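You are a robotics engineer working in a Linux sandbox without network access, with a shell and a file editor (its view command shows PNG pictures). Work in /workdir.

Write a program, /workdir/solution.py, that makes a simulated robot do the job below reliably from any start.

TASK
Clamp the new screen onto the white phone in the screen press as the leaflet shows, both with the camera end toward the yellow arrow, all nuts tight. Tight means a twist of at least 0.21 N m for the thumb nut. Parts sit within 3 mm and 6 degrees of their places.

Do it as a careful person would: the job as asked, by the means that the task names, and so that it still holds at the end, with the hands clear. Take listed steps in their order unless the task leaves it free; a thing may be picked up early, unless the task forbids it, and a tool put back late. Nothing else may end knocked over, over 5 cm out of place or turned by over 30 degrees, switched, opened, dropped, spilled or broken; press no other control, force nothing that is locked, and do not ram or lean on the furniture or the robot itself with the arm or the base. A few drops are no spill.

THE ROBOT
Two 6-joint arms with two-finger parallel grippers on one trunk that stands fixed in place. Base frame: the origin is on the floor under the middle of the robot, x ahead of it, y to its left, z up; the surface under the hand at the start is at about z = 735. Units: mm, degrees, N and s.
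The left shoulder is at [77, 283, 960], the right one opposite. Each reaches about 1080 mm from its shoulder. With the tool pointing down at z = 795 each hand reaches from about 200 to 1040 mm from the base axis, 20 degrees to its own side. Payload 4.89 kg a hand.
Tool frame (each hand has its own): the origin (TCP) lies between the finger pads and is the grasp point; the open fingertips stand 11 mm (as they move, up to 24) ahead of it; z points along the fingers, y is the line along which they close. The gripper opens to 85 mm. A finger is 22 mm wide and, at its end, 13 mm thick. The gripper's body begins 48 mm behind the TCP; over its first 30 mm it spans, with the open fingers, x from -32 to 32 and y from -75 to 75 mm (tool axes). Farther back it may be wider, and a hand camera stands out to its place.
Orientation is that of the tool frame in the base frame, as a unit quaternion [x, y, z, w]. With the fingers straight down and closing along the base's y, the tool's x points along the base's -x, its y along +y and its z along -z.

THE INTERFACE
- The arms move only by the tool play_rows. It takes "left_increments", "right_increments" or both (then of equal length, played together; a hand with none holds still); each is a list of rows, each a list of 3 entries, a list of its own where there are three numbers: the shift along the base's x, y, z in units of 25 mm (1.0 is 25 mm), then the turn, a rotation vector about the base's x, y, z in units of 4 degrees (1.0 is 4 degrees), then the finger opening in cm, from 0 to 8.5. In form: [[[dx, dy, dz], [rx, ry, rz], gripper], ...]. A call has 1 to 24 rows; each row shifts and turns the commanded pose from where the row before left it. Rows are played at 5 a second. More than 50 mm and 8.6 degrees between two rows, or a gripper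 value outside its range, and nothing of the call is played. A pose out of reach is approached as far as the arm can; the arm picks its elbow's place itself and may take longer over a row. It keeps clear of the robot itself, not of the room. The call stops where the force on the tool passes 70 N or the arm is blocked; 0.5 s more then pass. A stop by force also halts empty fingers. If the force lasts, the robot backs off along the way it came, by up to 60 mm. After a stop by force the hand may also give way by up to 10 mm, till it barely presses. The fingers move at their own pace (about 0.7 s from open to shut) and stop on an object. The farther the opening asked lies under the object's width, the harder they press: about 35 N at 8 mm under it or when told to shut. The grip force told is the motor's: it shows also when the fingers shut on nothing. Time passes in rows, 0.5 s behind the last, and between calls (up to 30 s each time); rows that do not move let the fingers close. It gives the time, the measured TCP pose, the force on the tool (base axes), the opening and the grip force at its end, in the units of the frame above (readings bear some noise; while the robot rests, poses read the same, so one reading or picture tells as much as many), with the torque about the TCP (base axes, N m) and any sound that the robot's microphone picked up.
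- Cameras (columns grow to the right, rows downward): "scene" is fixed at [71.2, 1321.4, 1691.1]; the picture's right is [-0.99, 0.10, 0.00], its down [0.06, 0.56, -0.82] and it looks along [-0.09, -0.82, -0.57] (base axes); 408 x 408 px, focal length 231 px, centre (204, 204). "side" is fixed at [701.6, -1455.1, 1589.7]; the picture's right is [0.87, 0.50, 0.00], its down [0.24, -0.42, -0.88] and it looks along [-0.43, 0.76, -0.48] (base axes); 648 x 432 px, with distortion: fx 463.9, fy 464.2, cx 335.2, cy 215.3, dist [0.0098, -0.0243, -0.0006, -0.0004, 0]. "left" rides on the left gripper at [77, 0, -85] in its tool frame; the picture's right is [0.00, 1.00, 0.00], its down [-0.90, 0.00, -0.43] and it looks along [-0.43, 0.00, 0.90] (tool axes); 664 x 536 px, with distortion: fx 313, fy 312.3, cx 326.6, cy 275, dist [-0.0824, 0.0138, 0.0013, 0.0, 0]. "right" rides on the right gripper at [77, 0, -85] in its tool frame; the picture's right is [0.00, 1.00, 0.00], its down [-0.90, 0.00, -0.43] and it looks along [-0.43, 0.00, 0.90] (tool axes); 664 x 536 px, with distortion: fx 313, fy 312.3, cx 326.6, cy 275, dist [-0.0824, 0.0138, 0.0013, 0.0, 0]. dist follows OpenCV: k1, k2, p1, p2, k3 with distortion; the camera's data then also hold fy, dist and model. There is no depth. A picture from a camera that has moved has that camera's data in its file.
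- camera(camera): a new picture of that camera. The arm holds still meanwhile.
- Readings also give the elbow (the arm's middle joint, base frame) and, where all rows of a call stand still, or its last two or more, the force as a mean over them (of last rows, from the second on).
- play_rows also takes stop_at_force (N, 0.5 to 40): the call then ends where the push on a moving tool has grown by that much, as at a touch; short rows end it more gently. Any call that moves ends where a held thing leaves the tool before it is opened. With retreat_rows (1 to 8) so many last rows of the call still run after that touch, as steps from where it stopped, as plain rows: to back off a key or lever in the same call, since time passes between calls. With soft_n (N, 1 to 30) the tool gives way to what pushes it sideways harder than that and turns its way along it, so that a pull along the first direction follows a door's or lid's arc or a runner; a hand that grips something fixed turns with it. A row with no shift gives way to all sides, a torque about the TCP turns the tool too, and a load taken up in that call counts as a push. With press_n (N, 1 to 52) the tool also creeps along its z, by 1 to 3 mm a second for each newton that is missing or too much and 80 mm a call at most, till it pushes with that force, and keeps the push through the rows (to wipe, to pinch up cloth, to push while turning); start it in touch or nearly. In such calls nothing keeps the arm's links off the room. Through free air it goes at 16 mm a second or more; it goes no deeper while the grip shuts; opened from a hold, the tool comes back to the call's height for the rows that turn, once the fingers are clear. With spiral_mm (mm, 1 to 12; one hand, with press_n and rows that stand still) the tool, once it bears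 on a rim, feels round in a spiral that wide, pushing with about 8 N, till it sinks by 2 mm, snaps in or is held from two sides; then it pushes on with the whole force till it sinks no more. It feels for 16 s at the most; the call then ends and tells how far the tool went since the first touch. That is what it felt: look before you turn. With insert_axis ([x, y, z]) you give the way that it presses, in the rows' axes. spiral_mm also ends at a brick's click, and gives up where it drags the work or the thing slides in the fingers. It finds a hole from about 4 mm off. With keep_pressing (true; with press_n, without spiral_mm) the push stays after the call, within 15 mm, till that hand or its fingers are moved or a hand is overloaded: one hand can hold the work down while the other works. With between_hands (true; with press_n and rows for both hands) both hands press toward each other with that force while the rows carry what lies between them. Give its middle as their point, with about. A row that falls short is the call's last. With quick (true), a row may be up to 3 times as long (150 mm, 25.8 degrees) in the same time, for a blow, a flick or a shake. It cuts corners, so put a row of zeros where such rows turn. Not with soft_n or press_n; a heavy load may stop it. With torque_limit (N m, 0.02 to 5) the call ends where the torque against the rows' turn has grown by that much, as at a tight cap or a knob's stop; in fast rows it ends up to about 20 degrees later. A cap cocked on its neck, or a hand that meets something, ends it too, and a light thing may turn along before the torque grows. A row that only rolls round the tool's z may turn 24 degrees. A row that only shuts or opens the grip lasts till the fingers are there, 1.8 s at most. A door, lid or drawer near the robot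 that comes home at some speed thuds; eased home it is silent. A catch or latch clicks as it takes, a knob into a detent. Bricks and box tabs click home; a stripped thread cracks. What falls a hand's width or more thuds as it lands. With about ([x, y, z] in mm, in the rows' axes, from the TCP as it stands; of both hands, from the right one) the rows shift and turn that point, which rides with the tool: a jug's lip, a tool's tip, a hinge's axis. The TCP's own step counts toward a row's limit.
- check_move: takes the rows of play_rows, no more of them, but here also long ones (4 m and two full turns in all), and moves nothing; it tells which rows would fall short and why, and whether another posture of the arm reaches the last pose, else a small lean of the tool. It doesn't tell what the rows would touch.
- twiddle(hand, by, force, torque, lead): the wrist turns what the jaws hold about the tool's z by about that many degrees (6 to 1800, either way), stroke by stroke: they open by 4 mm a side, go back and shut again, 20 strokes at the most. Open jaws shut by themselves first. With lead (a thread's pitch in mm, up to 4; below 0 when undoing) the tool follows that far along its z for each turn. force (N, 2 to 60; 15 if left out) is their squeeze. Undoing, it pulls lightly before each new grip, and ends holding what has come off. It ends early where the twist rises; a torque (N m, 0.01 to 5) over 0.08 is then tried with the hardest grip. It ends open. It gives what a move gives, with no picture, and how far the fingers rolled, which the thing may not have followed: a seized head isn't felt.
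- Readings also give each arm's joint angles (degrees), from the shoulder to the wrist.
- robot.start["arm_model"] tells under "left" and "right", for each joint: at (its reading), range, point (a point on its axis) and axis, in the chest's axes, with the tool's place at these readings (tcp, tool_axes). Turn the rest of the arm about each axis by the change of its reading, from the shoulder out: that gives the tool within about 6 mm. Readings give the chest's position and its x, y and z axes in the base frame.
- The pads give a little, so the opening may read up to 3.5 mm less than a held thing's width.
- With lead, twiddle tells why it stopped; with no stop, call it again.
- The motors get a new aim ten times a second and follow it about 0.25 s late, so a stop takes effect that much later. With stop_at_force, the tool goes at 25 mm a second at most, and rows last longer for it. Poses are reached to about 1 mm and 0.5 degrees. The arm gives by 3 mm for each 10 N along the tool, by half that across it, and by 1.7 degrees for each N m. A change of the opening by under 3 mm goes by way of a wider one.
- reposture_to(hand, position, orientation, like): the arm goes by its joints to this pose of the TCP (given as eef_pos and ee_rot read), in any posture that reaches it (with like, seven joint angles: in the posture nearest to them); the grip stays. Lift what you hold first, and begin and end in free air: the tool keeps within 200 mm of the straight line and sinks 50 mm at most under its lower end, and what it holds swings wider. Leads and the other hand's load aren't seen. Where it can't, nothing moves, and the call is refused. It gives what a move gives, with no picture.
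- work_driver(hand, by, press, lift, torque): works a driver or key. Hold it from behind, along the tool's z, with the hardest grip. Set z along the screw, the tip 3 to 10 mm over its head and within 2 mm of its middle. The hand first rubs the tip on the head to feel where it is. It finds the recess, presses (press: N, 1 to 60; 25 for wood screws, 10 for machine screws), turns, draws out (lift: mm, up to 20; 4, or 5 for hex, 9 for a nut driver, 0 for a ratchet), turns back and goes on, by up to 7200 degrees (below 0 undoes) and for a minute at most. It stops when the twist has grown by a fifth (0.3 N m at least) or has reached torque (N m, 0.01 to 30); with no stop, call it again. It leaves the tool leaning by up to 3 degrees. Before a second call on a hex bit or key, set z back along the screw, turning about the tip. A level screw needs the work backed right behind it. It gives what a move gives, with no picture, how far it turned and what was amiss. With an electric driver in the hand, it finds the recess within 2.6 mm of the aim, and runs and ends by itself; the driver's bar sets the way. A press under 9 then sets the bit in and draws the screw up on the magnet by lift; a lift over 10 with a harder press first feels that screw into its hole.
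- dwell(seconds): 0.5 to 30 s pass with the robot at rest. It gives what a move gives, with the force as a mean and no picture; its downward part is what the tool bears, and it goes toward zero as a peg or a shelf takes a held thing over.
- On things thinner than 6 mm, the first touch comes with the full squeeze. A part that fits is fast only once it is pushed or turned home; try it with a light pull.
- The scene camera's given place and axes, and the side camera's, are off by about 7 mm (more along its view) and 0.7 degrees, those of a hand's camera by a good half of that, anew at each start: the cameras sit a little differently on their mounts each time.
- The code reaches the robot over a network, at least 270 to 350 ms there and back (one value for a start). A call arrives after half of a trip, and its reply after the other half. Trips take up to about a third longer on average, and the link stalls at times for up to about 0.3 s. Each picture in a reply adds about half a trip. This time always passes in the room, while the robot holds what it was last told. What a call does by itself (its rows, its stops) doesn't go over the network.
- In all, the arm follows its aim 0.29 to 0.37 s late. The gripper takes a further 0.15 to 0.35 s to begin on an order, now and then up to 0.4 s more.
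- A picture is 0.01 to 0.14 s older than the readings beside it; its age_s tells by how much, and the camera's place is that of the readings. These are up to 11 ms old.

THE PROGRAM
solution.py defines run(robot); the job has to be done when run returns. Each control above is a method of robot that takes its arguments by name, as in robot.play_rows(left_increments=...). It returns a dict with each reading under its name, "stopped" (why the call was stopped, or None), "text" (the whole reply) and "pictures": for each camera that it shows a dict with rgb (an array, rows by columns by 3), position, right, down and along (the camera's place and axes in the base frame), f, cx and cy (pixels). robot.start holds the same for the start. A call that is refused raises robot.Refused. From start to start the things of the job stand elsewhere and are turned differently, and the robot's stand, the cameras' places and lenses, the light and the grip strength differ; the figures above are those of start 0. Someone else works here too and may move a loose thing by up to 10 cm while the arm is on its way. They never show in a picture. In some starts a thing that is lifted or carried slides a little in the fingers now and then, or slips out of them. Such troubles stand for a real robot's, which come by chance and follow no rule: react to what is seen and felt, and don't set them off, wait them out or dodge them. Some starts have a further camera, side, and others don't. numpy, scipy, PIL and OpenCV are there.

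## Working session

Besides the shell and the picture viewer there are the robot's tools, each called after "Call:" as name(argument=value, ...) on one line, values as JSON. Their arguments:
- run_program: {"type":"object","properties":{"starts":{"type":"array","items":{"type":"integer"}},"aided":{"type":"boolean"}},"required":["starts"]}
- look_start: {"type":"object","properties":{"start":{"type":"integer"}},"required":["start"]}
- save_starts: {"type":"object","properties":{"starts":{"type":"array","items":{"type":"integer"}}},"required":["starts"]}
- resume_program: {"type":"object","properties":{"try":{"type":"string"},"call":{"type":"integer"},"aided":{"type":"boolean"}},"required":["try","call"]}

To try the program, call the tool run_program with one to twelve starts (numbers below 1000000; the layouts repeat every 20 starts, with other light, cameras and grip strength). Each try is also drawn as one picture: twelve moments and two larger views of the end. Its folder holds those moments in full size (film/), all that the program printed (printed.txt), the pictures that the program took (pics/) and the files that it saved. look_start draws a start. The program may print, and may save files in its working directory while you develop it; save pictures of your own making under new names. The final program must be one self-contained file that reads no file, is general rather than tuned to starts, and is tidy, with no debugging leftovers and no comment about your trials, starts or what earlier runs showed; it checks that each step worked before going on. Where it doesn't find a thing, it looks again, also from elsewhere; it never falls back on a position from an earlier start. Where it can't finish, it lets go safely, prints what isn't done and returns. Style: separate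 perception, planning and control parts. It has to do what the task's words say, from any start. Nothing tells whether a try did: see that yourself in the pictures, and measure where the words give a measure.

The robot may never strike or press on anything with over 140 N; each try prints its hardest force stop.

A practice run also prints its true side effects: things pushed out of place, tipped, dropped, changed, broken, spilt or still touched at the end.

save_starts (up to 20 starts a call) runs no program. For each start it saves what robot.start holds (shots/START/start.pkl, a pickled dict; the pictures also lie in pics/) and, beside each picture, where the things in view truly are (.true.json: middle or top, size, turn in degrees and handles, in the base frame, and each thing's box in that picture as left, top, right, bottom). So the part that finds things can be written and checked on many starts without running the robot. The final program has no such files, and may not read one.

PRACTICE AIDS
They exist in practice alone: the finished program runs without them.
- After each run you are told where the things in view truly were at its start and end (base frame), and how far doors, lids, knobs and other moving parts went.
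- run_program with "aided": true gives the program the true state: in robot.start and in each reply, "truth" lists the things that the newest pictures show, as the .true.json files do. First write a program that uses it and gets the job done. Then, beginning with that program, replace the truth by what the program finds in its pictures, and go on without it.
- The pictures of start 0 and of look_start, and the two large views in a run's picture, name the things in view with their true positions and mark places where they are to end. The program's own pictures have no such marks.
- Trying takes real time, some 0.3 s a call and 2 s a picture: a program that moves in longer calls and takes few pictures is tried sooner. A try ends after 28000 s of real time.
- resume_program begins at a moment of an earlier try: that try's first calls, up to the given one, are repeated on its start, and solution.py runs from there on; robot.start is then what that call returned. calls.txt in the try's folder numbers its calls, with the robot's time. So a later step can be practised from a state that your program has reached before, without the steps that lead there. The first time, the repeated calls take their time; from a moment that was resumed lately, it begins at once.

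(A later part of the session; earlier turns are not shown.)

```bash
cd /workdir; cat dev/src/60_control.py
```

```text
# =============================================================================
# Control: one arm
# =============================================================================

class Setback(Exception):
    """A step did not work as planned."""


class Chain:
    """Kinematics of one arm, to judge reach and to unwind the wrist the right way round."""

    def __init__(self, model, chest):
        self.rest = np.array(model["at"], float)
        self.limits = np.array(model["range"], float)
        self.axes = np.array(model["axis"], float) @ chest.R.T
        self.points = chest.apply(model["point"])
        self.tool = chest @ Pose(np.array(model["tool_axes"]).T, model["tcp"])
        self.moving = self.limits[:, 1] > self.limits[:, 0]

    def forward(self, joints):
        """The tool's pose, its Jacobian (mm and degrees for each degree) and the places of the joints."""
        link, axes, points = Pose(), [], []
        for axis, point, angle in zip(self.axes, self.points, joints - self.rest):
            axes.append(link.R @ axis)
            points.append(link.apply(point))
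            rotation = turn(axis * angle)
            link = link @ Pose(rotation, point - rotation @ point)
        tool = link @ self.tool
        return tool, np.c_[np.radians(np.cross(axes, tool.p - np.array(points))), axes].T, np.array(points)

    def solve(self, goal, margin=4.0):
        """Joint angles for the goal in the starting posture; None if it is out of reach or brings the wrist low."""
        joints = self.rest.copy()
        joints[-1] += self.axes[-1, 2] * wrap(goal.yaw - self.tool.yaw)
        for _ in range(40):
            tool, jacobian, places = self.forward(joints)
            miss = np.r_[goal.p - tool.p, turn_vector(goal.R @ tool.R.T)]
            if np.abs(miss).max() < 0.5:
                joints[-1] = wrap(joints[-1])
                room = np.minimum(joints - self.limits[:, 0], self.limits[:, 1] - joints)
                wrist_is_high = places[-3:-1, 2].min() > goal.p[2] + 60
                return joints if room[self.moving].min() > margin and wrist_is_high else None
            step = np.linalg.solve(jacobian.T @ jacobian + 0.01 * np.eye(len(joints)), jacobian.T @ miss)
            joints = joints + step / max(1.0, np.abs(step).max() / 15)
        return None

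    def spin(self, joints_from, joints_to):
        """The turn about the vertical that the first and the last joint make together."""
        change = joints_to - joints_from
        return change[0] * self.axes[0, 2] + change[-1] * self.axes[-1, 2]


class Arm:
    """Moves one hand and keeps track of its commanded pose and of what it holds."""

    ROWS_PER_CALL = 24
    LOAD_LOST = "left the tool"

    def __init__(self, robot, side):
        self.robot, self.side = robot, side
        start = robot.start
        self.read(start)
        self.aim = self.pose
        self.asked_opening = min(self.opening, FULL_OPENING)
        self.held = None        # posed in the tool frame
        self.held_width = 0.0
        chest = Pose(np.array(start["chest axes"]).T, start["chest position"])
        self.chain = Chain(start["arm_model"][side], chest)
        self.mount = Mount(start["pictures"][side], self.pose)

    def read(self, reply):
        side = self.side
        self.reply = reply
        self.pose = Pose(Rotation.from_quat(reply[side + "_ee_rot"]).as_matrix(), reply[side + "_eef_pos"])
        self.force = np.array(reply[side + "_contact_force"], float)
        self.opening = float(reply[side + "_grip_width"])
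        self.squeeze = float(reply[side + "_gripper_force"])
        self.joints = np.array(reply[side + "_joint angles"], float)

    def view_of(self, picture):
        return View(picture, self.pose, self.opening, self.mount)

    def look(self):
        reply = self.robot.camera(camera=self.side)
        return self.view_of(reply["pictures"][self.side])

    def load(self):
        """The held thing in the base frame."""
        return Thing(self.held.kind, self.pose @ self.held.pose)

    def grips(self, width):
        return -4 < self.opening - width < 3

    def reaches(self, pose):
        return self.chain.solve(pose) is not None

    def commands(self, thing):
        """Whether the arm gets over a thing with reach to spare."""
        outward = (thing.middle - self.chain.points[0]) * [1, 1, 0]
        heading, beyond = np.degrees(np.arctan2(outward[1], outward[0])), 40 * outward / np.linalg.norm(outward)
        return self.reaches(Pose(downward(heading), thing.middle + beyond).raised(HOVER_HEIGHT + 20))

    def is_near(self, pose):
        return np.linalg.norm((pose.p - self.aim.p)[:2]) < 25 and abs(wrap(pose.yaw - self.aim.yaw)) < 25

    def effort(self, pose):
        """A cost for a pose that is far away or winds the wrist up."""
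        outward = pose.p - self.chain.points[0]
        wrist = wrap(pose.heading - np.degrees(np.arctan2(outward[1], outward[0])))
        return (wrist / 120) ** 2 + np.linalg.norm(pose.p - self.aim.p) / 500 - 1.5 * self.is_near(pose)

    def waypoints(self, goals, step=40.0, angle=8.0):
        """Poses along straight lines through the goals, with the wrist turning the way it can."""
        poses, joints = [self.aim], self.joints
        for goal in goals:
            start = poses[-1]
            spin = wrap(goal.yaw - start.yaw)
            solved = self.chain.solve(goal, margin=-10)
            if solved is not None:
                spin += 360 * round((self.chain.spin(joints, solved) - spin) / 360)
                joints = solved
            lean = turn_vector(turn(-spin * UP) @ goal.R @ start.R.T)
            count = np.ceil(max(np.linalg.norm(goal.p - start.p) / step, (abs(spin) + np.linalg.norm(lean)) / angle, 1))
            poses += [Pose(turn(share * spin * UP) @ turn(share * lean) @ start.R, start.p + share * (goal.p - start.p))
                      for share in np.arange(1, count + 1) / count]
        return poses

    def rows(self, poses):
        return [[((b.p - a.p) / 25).tolist(), (turn_vector(b.R @ a.R.T) / 4).tolist(), self.asked_opening / 10]
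                for a, b in zip(poses, poses[1:])]

    def can_follow(self, *goals):
        """Whether the robot itself finds the way through the goals in reach and clear of its body."""
        rows = self.rows(self.waypoints(goals, 150, 45))[:self.ROWS_PER_CALL]
        return not any("fall short" in key for key in self.robot.check_move(**{self.side + "_increments": rows}))

    def play(self, poses, **options):
        """Pass through the poses, one a row; tells whether all rows ran."""
        rows = self.rows(poses)
        for first in range(0, len(rows), self.ROWS_PER_CALL):
            chunk = {self.side + "_increments": rows[first:first + self.ROWS_PER_CALL]}
            self.read(self.robot.play_rows(**chunk, **options))
            reason = self.reply["stopped"] or ""
            self.aim = self.pose if reason else poses[-1]
            if self.held and (self.LOAD_LOST in reason or not self.grips(self.held_width)):
                kind, self.held, self.aim = self.held.kind, None, self.pose
                raise Setback(f"the {kind.name} slipped out of the fingers")
            if reason:
                return False
        return True

    def move(self, *goals, step=40.0):
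        """Go through the goals in free air, `step` mm a row."""
        poses = self.waypoints(goals, step)
        for _ in range(3):
            if self.play(poses + poses[-1:]):
                distance, angle = self.aim.gap_to(self.pose)
                if distance < 10 and angle < 4:
                    return self.trim()
                poses = [self.aim] * 3
            elif self.LOAD_LOST in self.reply["stopped"]:       # late word of a slip; the hand is free
                poses = self.waypoints(goals, step)
            else:
                raise Setback(f"the {self.side} arm was stopped: {self.reply['stopped']}")
        self.aim = self.pose
        raise Setback(f"the {self.side} arm fell short of its goal")

    def trim(self):
        """Take half of the motors' standing error into the aim, so that the next move makes it good."""
        if np.linalg.norm(self.force) < 2.5:
            half_turn = turn(turn_vector(self.aim.R.T @ self.pose.R) / 2)
            self.aim = Pose(self.aim.R @ half_turn, (self.aim.p + self.pose.p) / 2)

    def way_to(self, goal, *onward):
        """The corners of a way to the goal that keeps to the higher of its two ends, or else of the straight
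        one; None if the arm can follow neither, and go on from there as given."""
        height = max(self.aim.p[2], goal.p[2])
        ways = [self.aim.at_height(height), goal.at_height(height), goal], [goal]
        return next((way for way in ways if self.can_follow(*way, *onward)), None)

    def travel(self, goal):
        """Go to a pose in free air; tells whether there was a way."""
        way = self.way_to(goal)
        if way:
            self.move(*way)
        return bool(way)

    def settle(self, goal, tolerance=0.45):
        """Come to rest at the goal as exactly as the motors allow; the height may be off twice as far."""
        for _ in range(6):
            if np.linalg.norm((self.pose.p - goal.p) * [1, 1, 0.5]) < tolerance and goal.gap_to(self.pose)[1] < 0.8:
                return
            self.move(goal, step=10)
        if goal.gap_to(self.pose)[0] > 3.5:
            raise Setback(f"the {self.side} arm does not come to its goal")

    def feel(self, goal, force, step=2.0, expected_within=0.0):
        """Go slowly toward the goal until something is touched; tells whether it was. A jolt of the arm feels
        like a touch too, so it takes two stops in one place, or one as near to the goal as was expected."""
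        for _ in range(5):
            before = self.pose
            touched = not self.play(self.waypoints([goal], step), stop_at_force=force)
            self.trim()
            if not touched or before.gap_to(self.pose)[0] < 1 or goal.gap_to(self.pose)[0] < expected_within:
                break
        return touched

    def feel_for_hole(self):
        self.play([self.aim] * 5, press_n=10, spiral_mm=3)
        self.aim = self.pose

    def grip(self, opening):
        self.asked_opening = opening
        self.play([self.aim] * 4)

    def twiddle(self, angle, torque):
        """Turn a nut down its thread; gives how far the fingers rolled and the twist at which they stopped, or 0."""
        reply = self.robot.twiddle(hand=self.side, by=angle, lead=THREAD_PITCH, torque=torque)
        self.read(reply)
        self.aim, self.held = self.pose, None
        self.asked_opening = min(self.opening, FULL_OPENING)
        rolled, reason = abs(float(reply["fingers rolled"])), reply["stopped"] or ""
        slipped_at = re.search(r"at about ([\d.]+) N m", reason)
        if slipped_at:
            return rolled, float(slipped_at[1])
        if "twist" in reason:
            return rolled, torque
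        if reason or rolled < 1:
            raise Setback(f"the thumb nut could not be turned: {reason}")
        return rolled, 0.0
```

```bash
cd /workdir; cat dev/src/70_job.py
```

```text
# =============================================================================
# Control: looking, handling and the job itself
# =============================================================================

TABLE_HEIGHT = 735.0        # a first guess; the press's measured height replaces it
HIGH = 1070.0               # a height of the TCP that clears all on the table


def locate_mat(robot, arms):
    """The mat's rough pose from the first pictures; if they do not show it, the hands look around."""
    pictures = robot.start["pictures"]
    views = [View(pictures["scene"])] + [arm.view_of(pictures[arm.side]) for arm in arms]
    for arm, heading in itertools.product(arms, (0, 60, -60, 0)):
        mat = find_mat(views, TABLE_HEIGHT + MAT.height)
        if mat:
            return mat
        arm.move(Pose(downward(heading), arm.aim.p))
        views.append(arm.look())
    raise Setback("the mat with the press is not to be seen")


def stations(arm):
    """An arm's pose beside the mat, and the one so far out that its shoulder is turned away from the mat too."""
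    side = np.sign(arm.chain.points[0, 1])
    return Pose(downward(0), (480, 600 * side, HIGH)), Pose(downward(90 * side), (100, 880 * side, HIGH))


def park(arm):
    raised = Pose(downward(0), (np.clip(arm.aim.p[0], 450, 600), arm.aim.p[1], max(arm.aim.p[2], 890)))
    arm.move(raised, raised.at_height(HIGH), *stations(arm))


class Scout:
    """Takes the hand's camera around and keeps the bench up to date."""

    def __init__(self, arm, bench):
        self.arm, self.bench, self.rounds = arm, bench, 0

    def look_from(self, choices):
        """A view from the first reachable pose of each list."""
        views = [self.arm.look() for poses in choices if any(map(self.arm.travel, filter(self.arm.reaches, poses)))]
        return views or [self.arm.look()]

    def survey(self):
        """Look the whole mat over, and the press from three sides."""
        bench, mount = self.bench, self.arm.mount
        self.arm.asked_opening = FULL_OPENING
        for _ in range(4):
            views = self.look_from(survey_viewpoints(bench.mat, self.rounds))
            self.rounds += 1
            if not bench.find_press(views):
                bench.lay_mat(find_mat(views, bench.level) or bench.mat)
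                continue
            views += self.look_from(press_viewpoints(bench.press))
            if bench.measure_press(views) if mount.calibrated else bench.calibrate(mount, views):
                bench.measure_mat(views)
                bench.loose = [thing for thing in bench.loose if thing.quality > 0.8]
                bench.update(views)
                bench.find_lost()
                return
        raise Setback("the press is not to be seen")

    def glance(self):
        """Bring what the camera sees from here up to date."""
        view, bench = self.arm.look(), self.bench
        if share_in_sight(Thing(PRESS, bench.press), view) > 0.7 and not bench.measure_press([view]):
            raise Setback("the press is not where it was")
        bench.update([view])

    def check_seat(self, seat):
        """Look down on a seat; gives the part in it."""
        view = self.arm.look()
        part = self.bench.placed(seat).body(0.5)
        seen = self.bench.measure_press([view], [part]) and self.bench.seen_in(seat, [view])
        if not seen:
            raise Setback(f"the {seat.kind.name} is not seen in its place")
        return seen


class Handler:
    """What the hand does with the parts."""

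    def __init__(self, arm, bench):
        self.arm, self.bench = arm, bench

    def hover(self, plan):
        self.arm.asked_opening = max(plan.opening, 30.0)
        if not self.arm.travel(plan.hover):
            raise Setback(f"the arm finds no way to the {plan.thing.kind.name}")

    def rise(self):
        """Straight up, slowly at first, until the hand clears the press."""
        arm, height = self.arm, self.bench.level + HOVER_HEIGHT
        if arm.aim.p[2] < height + 20:
            steps = [arm.aim.raised(6), arm.aim.raised(12), arm.aim.raised(24)]
            arm.move(*steps, arm.aim.at_height(max(height, arm.aim.p[2] + 45)))

    def reach_down(self, plan):
        """Put the fingers down beside the thing; where they cannot go deep, feel for what it lies on."""
        arm, name, shallow = self.arm, plan.thing.kind.name, plan.depth < 3.6
        if arm.asked_opening != plan.opening:
            arm.grip(plan.opening)
        arm.move(plan.standoff.at_height(arm.aim.p[2]))
        if arm.feel(plan.standoff, 5, step=4):
            raise Setback(f"the hand met something on its way down to the {name}")
        arm.settle(plan.standoff, 0.7)
        if arm.feel(plan.at_depth(plan.depth + shallow * (plan.swing + 1.5)), 4):
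            if plan.depth_at(arm.pose) - plan.swing < min(0.4 * plan.depth, plan.depth - 2):
                raise Setback(f"the fingers did not get down beside the {name}")
            bite = 1.0 if shallow and plan.swing else -0.2
            arm.move(arm.pose.shifted((bite - plan.swing) * plan.top.R[:, 2]))
        elif abs(plan.depth_at(arm.pose) - plan.depth) > 0.8:
            arm.move(plan.pose)

    def pick(self, grasp):
        arm, kind = self.arm, grasp.thing.kind
        self.bench.failures.append((grasp.thing, grasp.pose))      # until it has worked
        self.reach_down(grasp)
        arm.grip(max(grasp.width - 9, 0.0))
        if not arm.grips(grasp.width):
            arm.grip(grasp.opening)
            raise Setback(f"the fingers did not close on the {kind.name}")
        held = Thing(kind, Pose(grasp.held().pose.R, arm.pose.inverse().apply(grasp.face.p)))
        arm.held, arm.held_width = Thing(kind, held.pose.shifted(held.middle * [0, -1, 0])), grasp.width
        if arm.feel(grasp.pose.raised(10), 12, step=4):
            arm.held = None
            arm.grip(grasp.opening)
            raise Setback(f"the {kind.name} does not come up")
        self.bench.loose.remove(grasp.thing)
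        self.bench.failures.pop()

    def shove(self, push):
        """Push a thing along the mat, or over; it stops at whatever resists."""
        arm, thing = self.arm, push.thing
        self.bench.failures.append((thing, push.pose))      # counts for as long as the thing lies there
        self.reach_down(push)
        start = arm.aim
        arm.feel(start.shifted(push.way), 12, step=4)
        thing.pose = thing.pose.shifted(0.9 * (arm.aim.p - start.p))
        arm.move(arm.aim.shifted(-3 * push.way / np.linalg.norm(push.way)))
        self.rise()
        arm.grip(FULL_OPENING)

    def carry(self, goals, rise, terrain):
        """Take the held thing to at least `rise` above the best of the tool poses; gives that pose."""
        arm = self.arm
        for goal in sorted(goals, key=arm.effort):
            above = goal.raised(rise)
            if arm.reaches(goal) and arm.reaches(above):
                hang = max(pose.p[2] - arm.held.kind.body(pose @ arm.held.pose)[:, 2].min() for pose in (arm.aim, goal))
                hang = max(hang, tip_reach(arm.opening)) + 0.05 * arm.held.kind.length      # a long part may droop
                path = carrying_path(arm.waypoints([above], 35), hang, terrain)
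                if arm.can_follow(*path[::4], goal):
                    arm.move(*path)
                    return goal
        return None

    def release(self):
        """Let go and rise; a thing that is to tip over gets room for that first."""
        arm = self.arm
        tipping, arm.held = can_be_tipped(arm.held), None
        arm.grip(min(arm.held_width + (25 if tipping else 9), FULL_OPENING))
        if tipping:
            arm.move(arm.aim.advanced(-60), step=8)
        self.rise()

    def lay_down(self, height):
        """Lower the held thing onto whatever is below it, expected with the TCP at `height`, and let go."""
        arm = self.arm
        if not arm.feel(arm.aim.at_height(height + 12), 4, step=4):
            arm.feel(arm.aim.at_height(height - 4), 4)
        self.bench.loose.append(Thing(arm.held.kind, arm.load().pose, MIN_QUALITY))
        self.release()

    def set_aside(self, origin, rise=18.0):
        """Lay the held thing down on a free spot of the mat, away from `origin`."""
        held, terrain = self.arm.held, Terrain(self.bench)
        for spot in free_spots(held.kind, origin, terrain):
            goal = self.carry(poses_to_let_go(held, self.arm.held_width, spot, terrain), rise, terrain)
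            if goal:
                return self.lay_down(goal.p[2])
        raise Setback(f"there is no room to lay the {held.kind.name} down")

    def measure_load(self, view):
        """The held part as a view shows it."""
        kind, expected = self.arm.held.kind, self.arm.load().pose
        spread = (4, 1, 1, 1, 2, 3) if kind.is_round else (5, 1.5, 4, 4, 5, 2)
        seen = fit_pose(kind, expected, [view], spread, WIDE[1:])
        if seen.quality < 0.7:
            seen = clearest([seen, fit_pose(kind, expected, [view], LOOSE, (16, 11) + WIDE)])
        return seen

    def aim_at(self, seat):
        """Measure the held part and the press in one picture; gives the tool pose that seats the part."""
        arm, bench, kind = self.arm, self.bench, seat.kind
        view = arm.look()
        seen = self.measure_load(view)
        if seen.quality < 0.55:
            raise Setback(f"the {kind.name} is not seen in the fingers")
        arm.held = Thing(kind, arm.pose.inverse() @ seen.pose)
        if not bench.measure_press([view], [seen.body(1)]):
            raise Setback("the press is not where it was")
        goal = min(tool_poses_for(arm.held, bench.placed(seat)), key=lambda pose: pose.gap_to(arm.pose)[1])
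        if goal.tilt < 2:
            goal = Pose(downward(goal.heading), goal.p)
            goal = goal.shifted(bench.placed(seat).pose.p - goal.apply(laid_flat(arm.held).p))
        if not clears_hand(goal, kind.width, Terrain(bench)):
            raise Setback(f"the {kind.name} sits too far askew in the fingers")
        return goal

    def catches_on_guides(self, height):
        """Lower a layer by `height` to between the guides; tells whether one of them tipped it in the fingers."""
        arm = self.arm
        arm.feel(arm.aim.raised(-height), 10)
        seen = self.measure_load(arm.look())
        return abs(turn_vector(arm.load().pose.R.T @ seen.pose.R)[1]) > 2.5

    def push_home(self, goal, enough):
        """Lower the held part until at most `enough` is left, or as far as it goes; gives what is left."""
        self.arm.feel(self.arm.aim.at_height(goal.p[2] - 2.5), 10, expected_within=enough + 2.5)
        return self.arm.pose.p[2] - goal.p[2]

    def insert(self, seat):
        """Bring the held part into its seat, a nut onto its thread; the fingers keep hold of it."""
        arm, bench, kind = self.arm, self.bench, seat.kind
        bottom = seat.pose.p[2] - kind.height
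        entry = (GUIDE.height if kind in LAYERS else STUD.height) - bottom + 2
        if not self.carry(tool_poses_for(arm.held, bench.placed(seat)), STUD.height - bottom + 7, Terrain(bench)):
            raise Setback(f"the arm cannot bring the {kind.name} to its place")
        goal = self.aim_at(seat)
        for attempt in range(4):
            if kind in LAYERS or attempt or goal.tilt > 2 or np.linalg.norm((goal.p - arm.pose.p)[:2]) > 4:
                arm.move(goal.at_height(max(arm.aim.p[2], goal.p[2] + entry + 2)), goal.raised(entry + 2), step=15)
                goal = self.aim_at(seat)
            arm.settle(goal.raised(entry))
            if not (kind is SCREEN and self.catches_on_guides(entry - 6)):
                fingertips = goal.apply([(x, 0, tip_reach(kind.width)) for x in (-11, 11)])[:, 2].min()
                home = THREAD_ENTRY if kind is NUT else max(0.0, bench.press.p[2] + bottom - fingertips)
                left = self.push_home(goal, home + 1.5)
                if attempt and left > max(home + 2.5, entry - 6):
                    arm.feel_for_hole()
                    left = self.push_home(goal, home + 1.5)
                if left < home + 2.5:
                    return
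            arm.move(arm.aim.at_height(goal.p[2] + entry + 2), step=6)
        raise Setback(f"the {kind.name} does not go into its place")

    def screw(self, depth, torque):
        """Turn the nut between the fingers down by `depth`, or until it resists with the torque,
        and rise from it. Gives the angle turned and the twist that was reached."""
        wanted, turned, twists = 360 * depth / THREAD_PITCH, 0.0, [0.0]
        while wanted - turned > 20 and max(twists) < torque and np.count_nonzero(twists) < 3:
            rolled, twist = self.arm.twiddle(min(wanted - turned, 1800), torque)
            turned += rolled
            twists.append(twist)
        self.rise()
        return turned, max(twists)


class Job:
    """The leaflet's steps in their order, each checked and, if need be, tried again."""

    ATTEMPTS = 8
    SNUG, ENOUGH, TIGHT = 0.08, 0.23, 0.3       # N m
    STAYED_PUT = 45.0       # the fingers may roll that far on a nut that is tight already

    def __init__(self, robot, arms, bench):
        self.robot, self.bench, self.seats = robot, bench, seats()
        self.employ(*(arms[::-1] if bench.mat.p[1] > 0 else arms))

    def employ(self, arm, idle):
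        self.arm, self.idle = arm, idle
        self.scout, self.hand = Scout(arm, self.bench), Handler(arm, self.bench)

    def choose_arm(self, *groups):
        """Change arms if only the idle one commands a thing of a group; the earlier groups decide."""
        working, idle = ([any(map(arm.commands, things)) for things in groups] for arm in (self.arm, self.idle))
        if idle > working:
            park(self.arm)
            self.employ(self.idle, self.arm)
            self.arm.move(stations(self.arm)[0])
            self.scout.survey()

    def run(self):
        park(self.idle)
        for seat in self.seats:
            self.persist(self.fit_nut if seat.kind is NUT else self.fit_part, seat)
        self.tighten_nuts()

    def left_undone(self):
        empty = [seat for seat in self.seats if seat not in self.bench.mounted]
        return [f"fit the {seat.kind.name}" for seat in empty] + ["tighten the nuts"]

    def persist(self, step, seat):
        """Do a step; after a setback, take stock and begin it anew."""
        for attempt in range(self.ATTEMPTS):
            try:
                if attempt:
                    self.take_stock(seat)
                return step(seat)
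            except (Setback, self.robot.Refused) as setback:
                print(f"Setback with the {seat.kind.name}: {setback}")
        raise Setback(f"no success with the {seat.kind.name} in {self.ATTEMPTS} attempts")

    def get_clear(self):
        """Empty the hand and take it up from the bench."""
        arm = self.arm
        if arm.squeeze > 8 and not arm.held:
            arm.grip(min(arm.opening + 9, FULL_OPENING))
        self.hand.rise()
        if arm.held:
            self.hand.set_aside(self.bench.press, rise=CLUTTER_HEIGHT)

    def take_stock(self, seat):
        """Get clear and look everything over; the part may have dropped into its seat, or anywhere."""
        bench = self.bench
        self.get_clear()
        self.scout.survey()
        if seat not in bench.mounted and bench.seen_in(seat, bench.views):
            bench.mount(seat)

    def fetch(self, seat):
        """Take the part for a seat in hand, first moving whatever is in its way."""
        bench, moved, surveyed, looked = self.bench, [], False, False
        for _ in range(24):
            if not bench.of_kind(seat.kind) and not surveyed:
                self.scout.survey()
                surveyed = True
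            wanted = [thing for part in bench.next_of_kind(seat.kind) for thing in uppermost(part, bench)]
            self.choose_arm(wanted, [bench.placed(seat)])
            plan, leads_to_seat = next_move(bench.placed(seat), self.arm, bench, moved)
            if plan is None:
                break
            if not (looked and self.arm.is_near(plan.hover)):
                self.hand.hover(plan)
                self.scout.glance()
                looked = True
            elif leads_to_seat:
                return self.hand.pick(plan)
            else:
                self.shift(plan)
                moved, surveyed, looked = moved + [plan.thing.kind], plan.thing.is_overturned, False
        raise Setback("it is not to be found within reach")

    def shift(self, plan):
        """Move a thing elsewhere or turn it face up, and see how it lies then."""
        if isinstance(plan, Push):
            self.hand.shove(plan)
        else:
            self.hand.pick(plan)
            self.hand.set_aside(plan.thing.pose)
        if plan.thing.is_overturned:
            self.scout.survey()
        else:
            self.scout.glance()

    def fit_part(self, seat):
        if seat not in self.bench.mounted:
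            self.fetch(seat)
            self.hand.insert(seat)
            self.hand.release()
            self.scout.check_seat(seat)
            self.bench.mount(seat)

    def fit_nut(self, seat):
        """Run a nut down until it nearly bears; any farther, it would lever up the bar's other end."""
        if seat not in self.bench.mounted:
            self.fetch(seat)
            self.hand.insert(seat)
            self.hand.screw(THREAD_ENTRY - 0.4, self.SNUG)
        else:
            self.hand.hover(self.grasp_on(self.bench.placed(seat)))
        for _ in range(3):
            nut = self.scout.check_seat(seat)
            self.bench.mount(seat)
            height = nut.pose.p[2] - self.bench.placed(seat).pose.p[2]
            if height < 2.2:
                return
            self.turn_nut(nut, min(height, THREAD_ENTRY) - 1, self.SNUG)
        raise Setback("it does not run down its thread")

    def grasp_on(self, nut):
        grasps = grasps_of(Thing(NUT, nut.pose.levelled()), self.bench)
        grasp, _ = cheapest([(0, grasp, None) for grasp in grasps], self.arm)
        if grasp is None:
            raise Setback("the fingers have no room beside it")
        return grasp

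    def turn_nut(self, nut, depth, torque):
        self.hand.reach_down(self.grasp_on(nut))
        return self.hand.screw(depth, torque)

    def tighten(self, seat):
        """Turn a mounted nut tight; gives the angle that took."""
        self.choose_arm([self.bench.placed(seat)])
        self.hand.hover(self.grasp_on(self.bench.placed(seat)))
        turned, twist = self.turn_nut(self.scout.check_seat(seat), 4.0, self.TIGHT)
        if twist < self.ENOUGH:
            raise Setback(f"it does not draw tight, but turns at {twist:.2f} N m")
        return turned

    def tighten_nuts(self):
        """Go round crosswise until no nut gives any more, since each one eases its neighbours."""
        nuts = [seat for seat in self.seats if seat.kind is NUT]
        for _ in range(5):
            if max([self.persist(self.tighten, seat) for seat in nuts]) < self.STAYED_PUT:
                return
        raise Setback("the nuts keep giving")

    def withdraw(self):
        """Leave the bench with empty hands."""
        try:
            self.get_clear()
        except Setback:
            if self.arm.held:
                self.hand.lay_down(self.bench.level + 10)
        park(self.arm)


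def run(robot):
    job = None
    try:
        arms = [Arm(robot, "right"), Arm(robot, "left")]
        job = Job(robot, arms, Bench(locate_mat(robot, arms)))
        job.run()
        print("The screen is clamped onto the phone and all four nuts are tight.")
    except (Setback, robot.Refused) as setback:
        print(f"Stopped: {setback}. Not done: {', '.join(job.left_undone()) if job else 'the whole job'}.")
    try:
        if job:
            job.withdraw()
    except (Setback, robot.Refused) as setback:
        print(f"The hand could not be drawn back: {setback}.")
```

```bash
cd /workdir; cat dev/src/10_geometry.py dev/src/20_things.py
```

```text
import functools
import itertools
import re

import cv2
import numpy as np
from scipy.spatial.transform import Rotation

# =============================================================================
# Geometry (millimetres and degrees throughout)
# =============================================================================

UP = np.array([0.0, 0.0, 1.0])
POINTING_DOWN = np.diag([-1.0, 1.0, -1.0])
HALF_TURN = (0, 0, 0, 0, 0, 180)


def turn(rotation_vector):
    return Rotation.from_rotvec(rotation_vector, degrees=True).as_matrix()


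def turn_vector(matrix):
    return Rotation.from_matrix(matrix).as_rotvec(degrees=True)


def wrap(angle, period=360.0):
    return (angle + period / 2) % period - period / 2


def downward(yaw, pitch=0.0):
    """Tool axes with the fingers down and the camera looking toward the heading `yaw`."""
    return turn([0, 0, yaw]) @ turn([0, pitch, 0]) @ POINTING_DOWN


class Pose:
    """A rigid placement: axes R and origin p."""

    def __init__(self, R=None, p=(0, 0, 0)):
        self.R = np.eye(3) if R is None else np.array(R, float)
        self.p = np.array(p, float)

    @classmethod
    def level(cls, x, y, z, yaw=0.0):
        return cls(turn([0, 0, yaw]), (x, y, z))

    def __matmul__(self, other):
        return Pose(self.R @ other.R, self.apply(other.p))

    def apply(self, points):
        return np.asarray(points, float) @ self.R.T + self.p

    def inverse(self):
        return Pose(self.R.T, -self.R.T @ self.p)

    def shifted(self, shift):
        return Pose(self.R, self.p + shift)

    def at_height(self, z):
        return Pose(self.R, (self.p[0], self.p[1], z))

    def raised(self, height):
        return self.shifted(height * UP)

    def advanced(self, distance):
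        """Shifted along its own z."""
        return self.shifted(distance * self.R[:, 2])

    def levelled(self):
        return Pose.level(*self.p, self.yaw)

    def nudged(self, step):
        """Shifted along and turned about its own axes."""
        return self @ Pose(turn(step[3:]), step[:3])

    def gap_to(self, other):
        """Distance and angle to another pose."""
        return np.linalg.norm(other.p - self.p), np.linalg.norm(turn_vector(self.R.T @ other.R))

    @property
    def yaw(self):
        return np.degrees(np.arctan2(self.R[1, 0], self.R[0, 0]))

    @property
    def heading(self):
        """Of a tool that points down: where its camera looks."""
        return wrap(self.yaw + 180)

    @property
    def tilt(self):
        return np.degrees(np.arccos(min(1.0, abs(self.R[2, 2]))))


def rounded_box(length, width, radius, centre=(0.0, 0.0)):
    """Anticlockwise outline of a rectangle with round corners."""
    corners = []
    for k, (sx, sy) in enumerate([(1, 1), (-1, 1), (-1, -1), (1, -1)]):
        angles = np.radians(90 * k + np.linspace(0, 90, 5 if radius else 1))
        middle = [sx * (length / 2 - radius), sy * (width / 2 - radius)]
        corners.append(middle + radius * np.c_[np.cos(angles), np.sin(angles)])
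    return np.vstack(corners) + centre


def circle(radius, centre=(0.0, 0.0), sides=24):
    angles = (np.arange(sides) + 0.5) * 2 * np.pi / sides
    return radius / np.cos(np.pi / sides) * np.c_[np.cos(angles), np.sin(angles)] + centre


def lifted(outline, z):
    return np.c_[outline, np.full(len(outline), float(z))]


def lookup(cells, layer):
    """A raster's values at (column, row) places; beyond the raster those of its border."""
    columns = np.clip(np.rint(cells[..., 0]).astype(int), 0, layer.shape[1] - 1)
    return layer[np.clip(np.rint(cells[..., 1]).astype(int), 0, layer.shape[0] - 1), columns]


# =============================================================================
# What the things and the gripper look like
#
# A thing's frame has its origin in the middle of its top face, z up and x along
# its length: toward the camera end of phone and screen, toward the press's arrow.
# =============================================================================

ALWAYS, WALL_HIDDEN, WALL_SEEN = 0, -1, 1
BRIGHTER, EITHER, DARKER = 1, 0, -1
HOLE = "hole"


def edge_points(outline, z=0.0, inside=EITHER, when=ALWAYS, spacing=3.0, closed=True):
    """Rows of (point, outward normal, brightness inside, when it shows) along an outline."""
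    outline = np.asarray(outline, float)
    ends = np.roll(outline, -1, axis=0) if closed else outline[1:]
    rows = []
    for a, b in zip(outline, ends):
        length = np.linalg.norm(b - a)
        along = (b - a) / length
        count = max(1, int(length / spacing))
        for share in (np.arange(count) + 0.5) / count:
            rows.append([*(a + share * (b - a)), z, along[1], -along[0], 0.0, inside, when])
    return np.array(rows)


def patch(x0, x1, y0, y1):
    return rounded_box(x1 - x0, y1 - y0, 0, ((x0 + x1) / 2, (y0 + y1) / 2))


def within(outline, points):
    """How deep each point lies inside a convex anticlockwise outline; below 0 is outside."""
    sides = np.roll(outline, -1, axis=0) - outline
    inward = sides[:, ::-1] * [-1, 1] / np.linalg.norm(sides, axis=1, keepdims=True)
    return ((points[..., None, :2] - outline) * inward).sum(-1).min(-1)


def spread_over(half_size, step):
    return np.array(list(itertools.product(*[np.arange(-half, half, step) for half in half_size])))


def colour_patches(paint):
    """Sample points, colour and weight for each painted area; a weight below 0 marks
    where the rim's colour must not show: in the holes and in a ring around the thing."""
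    outline, rim = paint[0]
    half = outline.max(0) + 8
    points = spread_over(half, np.sqrt(half.prod()) / 24)
    depths = [within(area, points) for area, _ in paint]
    areas = [np.all([depths[k] > 1.5] + [depth < -1.5 for depth in depths[k + 1:]], axis=0) for k in range(len(paint))]
    holes = [area for area, (_, colour) in zip(areas, paint) if colour == HOLE]
    patches = [(area, colour, 1.0) for area, (_, colour) in zip(areas, paint) if colour not in (None, HOLE)]
    patches += [(np.any(holes, axis=0), rim, -1.0)] if holes else []
    patches += [((depths[0] < -3.5) & (depths[0] > -7), rim, -0.4 if holes else -1.0)]
    shuffle = np.random.default_rng(0).permutation
    return [(shuffle(points[area])[:60], colour, weight) for area, colour, weight in patches]


class Shape:
    """An upright prism under its top face."""

    def __init__(self, outline, height):
        self.outline, self.height = outline, height
        self.length, self.width = np.ptp(outline, axis=0)

    def body(self, pose, margin=0.0):
        """Corner points of its volume, those of the top face first."""
        outline = self.outline * (1 + 2 * margin / np.array([self.length, self.width]))
        return pose.apply(np.vstack([lifted(outline, 0), lifted(outline, -self.height)]))


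class Kind(Shape):
    """Shape and looks of one kind of thing. `paint` lists (outline, colour) of its face, each over the ones
    before. `back` is the kind that it looks like from the other side, unless either side may be up. `steps` are
    the prisms that it is made of, from the face on."""

    def __init__(self, name, height, paint, edges, symmetry, count=1, back=None, steps=None):
        super().__init__(paint[0][0], height)
        self.name, self.count = name, count
        self.paint, self.back, self.steps = paint, back, steps or [self]
        self.patches = colour_patches(paint)
        self.edges = np.vstack(edges)
        self.symmetry = symmetry        # the turn after which it looks the same
        self.is_round = symmetry < 90

    def skin(self):
        """Places, normals and colours of points spread evenly over the surface, in random order."""
        def colour_at(place, paint):
            return next((colour for area, colour in paint[::-1] if within(area, place) > 0), rim)

        def is_buried(point):
            return any(0 < top - point[2] < step.height and within(step.outline, point) > 0 for step, top in steps)

        random, rim, spots = np.random.default_rng(0), self.paint[0][1], []
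        steps = list(zip(self.steps, np.cumsum([0] + [-step.height for step in self.steps])))
        spacing = np.sqrt(self.length * self.width + (self.length + self.width) * self.height) / 20
        for step, top in steps:
            places = spread_over(step.outline.max(0), spacing)
            places += random.uniform(0, spacing, places.shape)
            for place in places[within(step.outline, places) > 0]:
                spots.append(((*place, top), UP, colour_at(place, self.paint)))
                spots.append(((*place, top - step.height), -UP, colour_at(place, (self.back or self).paint)))
            for row in edge_points(step.outline, spacing=spacing ** 2 / step.height):
                spots.append(((*row[:2], top - random.uniform(0, step.height)), row[3:6], rim))
        spots = [(place, normal, colour) for place, normal, colour in spots if not is_buried(place + 0.1 * normal)]
        random.shuffle(spots)
        return [np.array(column) for column in zip(*spots)]


STUD, STUDS = Shape(circle(4, sides=8), 61.0), [(36, 46), (-36, -46), (36, -46), (-36, 46)]
GUIDE, GUIDES = Shape(rounded_box(14, 15, 0), 23.0), [(x, y) for x in (59.6, -59.6) for y in (26.1, -26.1)]
RIB, RIBS = Shape(rounded_box(4, 34, 0), 7.0), [(x, y) for x in (69.5, 136.5) for y in (-180, -90, 0, 90, 180)]
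THREAD_PITCH, THREAD_ENTRY = 1.25, 5.75      # a nut meets the thread that far above its seat
SCREEN_MARKS = np.array([(52, 14.3), (52, 14.3), (52, -4), (52, 0), (52, 4)])

_slab = rounded_box(124, 58, 8)
_board, _battery = patch(38.7, 55.2, -23, 23), patch(-38, 29.4, -5, 20.3)
_glass = patch(-44.7, 44.7, -24.8, 24.8)
_bar = rounded_box(113.4, 19.8, 4)
_bar_holes = [circle(4.5, (x, 0), 32) for x in (46, -46)]
_nut, _ring, _bore = circle(13.15, sides=10) @ turn([0, 0, 18])[:2, :2].T, circle(9.5), circle(4.5, sides=20)
_collar, _base, _mat = circle(7.5), rounded_box(169.4, 129.4, 8), rounded_box(379, 499, 0)
_arrow = np.array([[68.85, -11.35], [83.3, 0], [68.85, 11.35]])
_guides = [np.array([[66.6, 19], [66.6, 33.6], [52.5, 33.6]])[::sx * sy] * (sx, sy)
           for sx in (1, -1) for sy in (1, -1)]

BED = Kind("red bed", 5, [(_slab, "red")], [edge_points(_slab)], 180)
PHONE = Kind("phone", 6, [(_slab, "pale"), (_board, "green"), (_battery, "grey")],
             [edge_points(_slab, 0, BRIGHTER), edge_points(_battery, 0, DARKER),
              edge_points(_board, 0, DARKER)], 360,
             back=Kind("phone's back", 6, [(_slab, "pale")], [edge_points(_slab)], 180))
SCREEN = Kind("screen", 2, [(_slab, "pale"), (_glass, "dark")],
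              [edge_points(_slab), edge_points(_glass, 0, DARKER)], 360,
              back=Kind("screen's back", 2, [(_slab, "pale")], [edge_points(_slab)], 180))
PAD = Kind("yellow pad", 5, [(_slab, "yellow")], [edge_points(_slab)], 180)
PLATE = Kind("pressure plate", 10, [(_slab, "pale"), (_glass, "pale"), (_battery, "pale")],
             [edge_points(_slab, 0, BRIGHTER)], 180)
BAR = Kind("cross bar", 8, [(_bar, "orange")] + [(hole, HOLE) for hole in _bar_holes],
           [edge_points(_bar)] + [edge_points(hole) for hole in _bar_holes], 180, 2)
BUFFER = Kind("buffer", 12, [(_ring, "rubber"), (_bore, HOLE)],
              [edge_points(_ring, 0, EITHER, WALL_HIDDEN), edge_points(_ring, 0, BRIGHTER, WALL_SEEN),
               edge_points(_ring, -12, EITHER, WALL_SEEN), edge_points(_bore, 0, DARKER)], 15, 4)
NUT = Kind("thumb nut", 14, [(_nut, "brass"), (_bore, HOLE)],
           [edge_points(_nut, spacing=2), edge_points(_bore, 0, DARKER)], 36, 4,
           back=Kind("collar", 14, [(_collar, "brass"), (_bore, HOLE)], [edge_points(_collar)], 15),
           steps=[Shape(_nut, 9), Shape(_collar, 5)])
PRESS = Kind("press", 14, [(_base, "grey"), (rounded_box(136, 72, 8), None), (_arrow, "yellow")],
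             [edge_points(_base, 0, EITHER, WALL_HIDDEN, 4), edge_points(_arrow, 0, BRIGHTER)]
             + [edge_points(guide, GUIDE.height, BRIGHTER, closed=False) for guide in _guides]
             + [edge_points(circle(3.07, stud, 14), STUD.height, BRIGHTER, WALL_HIDDEN) for stud in STUDS], 360)
MAT = Kind("mat", 2, [(_mat, None)],
           [edge_points(_mat, spacing=12)]
           + [edge_points(RIB.outline + rib, RIB.height, BRIGHTER) for rib in RIBS], 360)
LAYERS = [BED, PHONE, SCREEN, PAD, PLATE]
PARTS = LAYERS + [BAR, BUFFER, NUT]
STEEP = 45.0        # tilted farther, a part stands on edge rather than lies


class Thing:
    """One thing of a kind at a pose; `quality` tells how well the pictures bear that out."""

    def __init__(self, kind, pose, quality=1.0):
        self.kind, self.pose, self.quality = kind, pose, quality

    def body(self, margin=0.0):
        return self.kind.body(self.pose, margin)

    def turned_over(self):
        """The thing in the same space, with its face where its back was."""
        return Thing(self.kind, self.pose.nudged([0, 0, -self.kind.height, 180, 0, 0]), self.quality)

    @property
    def middle(self):
        return self.pose.advanced(-self.kind.height / 2).p

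    @property
    def is_face_down(self):
        return self.pose.R[2, 2] < 0

    @property
    def is_overturned(self):
        return self.is_face_down or self.pose.tilt > STEEP

    @property
    def upper_side(self):
        return (self.turned_over() if self.is_face_down else self).pose

    def footprint(self, margin=0.0):
        return self.kind.body(self.upper_side, margin)[:len(self.kind.outline), :2]

    def top_at(self, points):
        """The height of its upper side's plane over the given places."""
        side = self.upper_side
        return side.p[2] - (points[..., :2] - side.p[:2]) @ side.R[:2, 2] / max(side.R[2, 2], 0.01)

    def overlap(self, other, margin=0.0):
        """Area and middle of the part of the table that both of them stand over."""
        area, corners = cv2.intersectConvexConvex(self.footprint(margin).astype(np.float32),
                                                  other.footprint().astype(np.float32))
        return area, corners.reshape(-1, 2).mean(0) if area > 0 else None


def clearest(things):
    return max(things, key=lambda thing: thing.quality, default=None)


def standing_on(pose, shape, places):
    """Things of one shape that stand at places given in a frame: ribs on the mat, studs and guides on the press."""
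    return [Thing(shape, pose.nudged([x, y, shape.height, 0, 0, 0])) for x, y in places]


def uprights(press):
    return standing_on(press, STUD, STUDS) + standing_on(press, GUIDE, GUIDES)


FULL_OPENING = 85.0
CAMERA_PLACE = np.array([77.0, 0.0, -85.0])     # in the tool frame
CLEAR_SIGHT = np.array([-0.25, 0.0, 0.968])     # toward the middle of what the fingers leave of the picture


def tip_reach(opening):
    """How far the fingertips stand ahead of the TCP; they swing on an arc."""
    return 24.5 - 0.96 * (57 - np.sqrt(57 ** 2 - (opening / 2 - 5.1) ** 2))


def hand_sections(opening):
    """The hand as convex blocks in the tool frame, each a list of (half x, y from, y to, z)."""
    y, tip = opening / 2, tip_reach(opening)
    finger = [[(11, y, y + 7, tip), (11, y, y + 7, tip - 39)],
              [(8, y + 6, y + 13, tip - 3), (13, y + 5, y + 18, tip - 39)],
              [(13, y + 2, y + 18, tip - 39), (10, y + 2, y + 38, tip - 53), (20, 4, 30, -60)],
              [(13, y + 22, max(y + 41, 70), tip - 54), (15, 35, 78, -75)]]
    blocks = [[(x, side * a, side * b, z) for x, a, b, z in block] for block in finger for side in (1, -1)]
    return blocks + [[(13, -38, 38, -48), (32, -40, 40, -62), (38, -45, 45, -80)]]


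def hand_blocks(opening):
    """Corner points of each block of the hand."""
    return [np.array([(sx * x, y, z) for x, a, b, z in block for sx in (1, -1) for y in (a, b)], float)
            for block in hand_sections(opening)]


def hand_points(opening):
    """Points that fill the hand and its camera, to test them against the surroundings."""
    def span(a, b, step):
        return np.linspace(a, b, int(abs(b - a) / step) + 2)

    points = list(itertools.product(span(55, 105, 12), span(-25, 25, 12), [-75]))
    for block in hand_sections(opening):
        for lower, upper in zip(np.array(block), np.array(block[1:])):
            for share in np.linspace(0, 1, 4):
                x, a, b, z = lower + share * (upper - lower)
                step = 7 if z < 10 else 3
                points += itertools.product(span(-x, x, step), span(a, b, step), [z])
    return np.array(points)


@functools.lru_cache(maxsize=None)
def swept_by_hand(width, opening):
    """The points of the hand both open and closed on a width, with the fingertips at z = 0."""
    return np.vstack([hand_points(w) - tip_reach(w) * UP for w in (opening, width + 2)])
```

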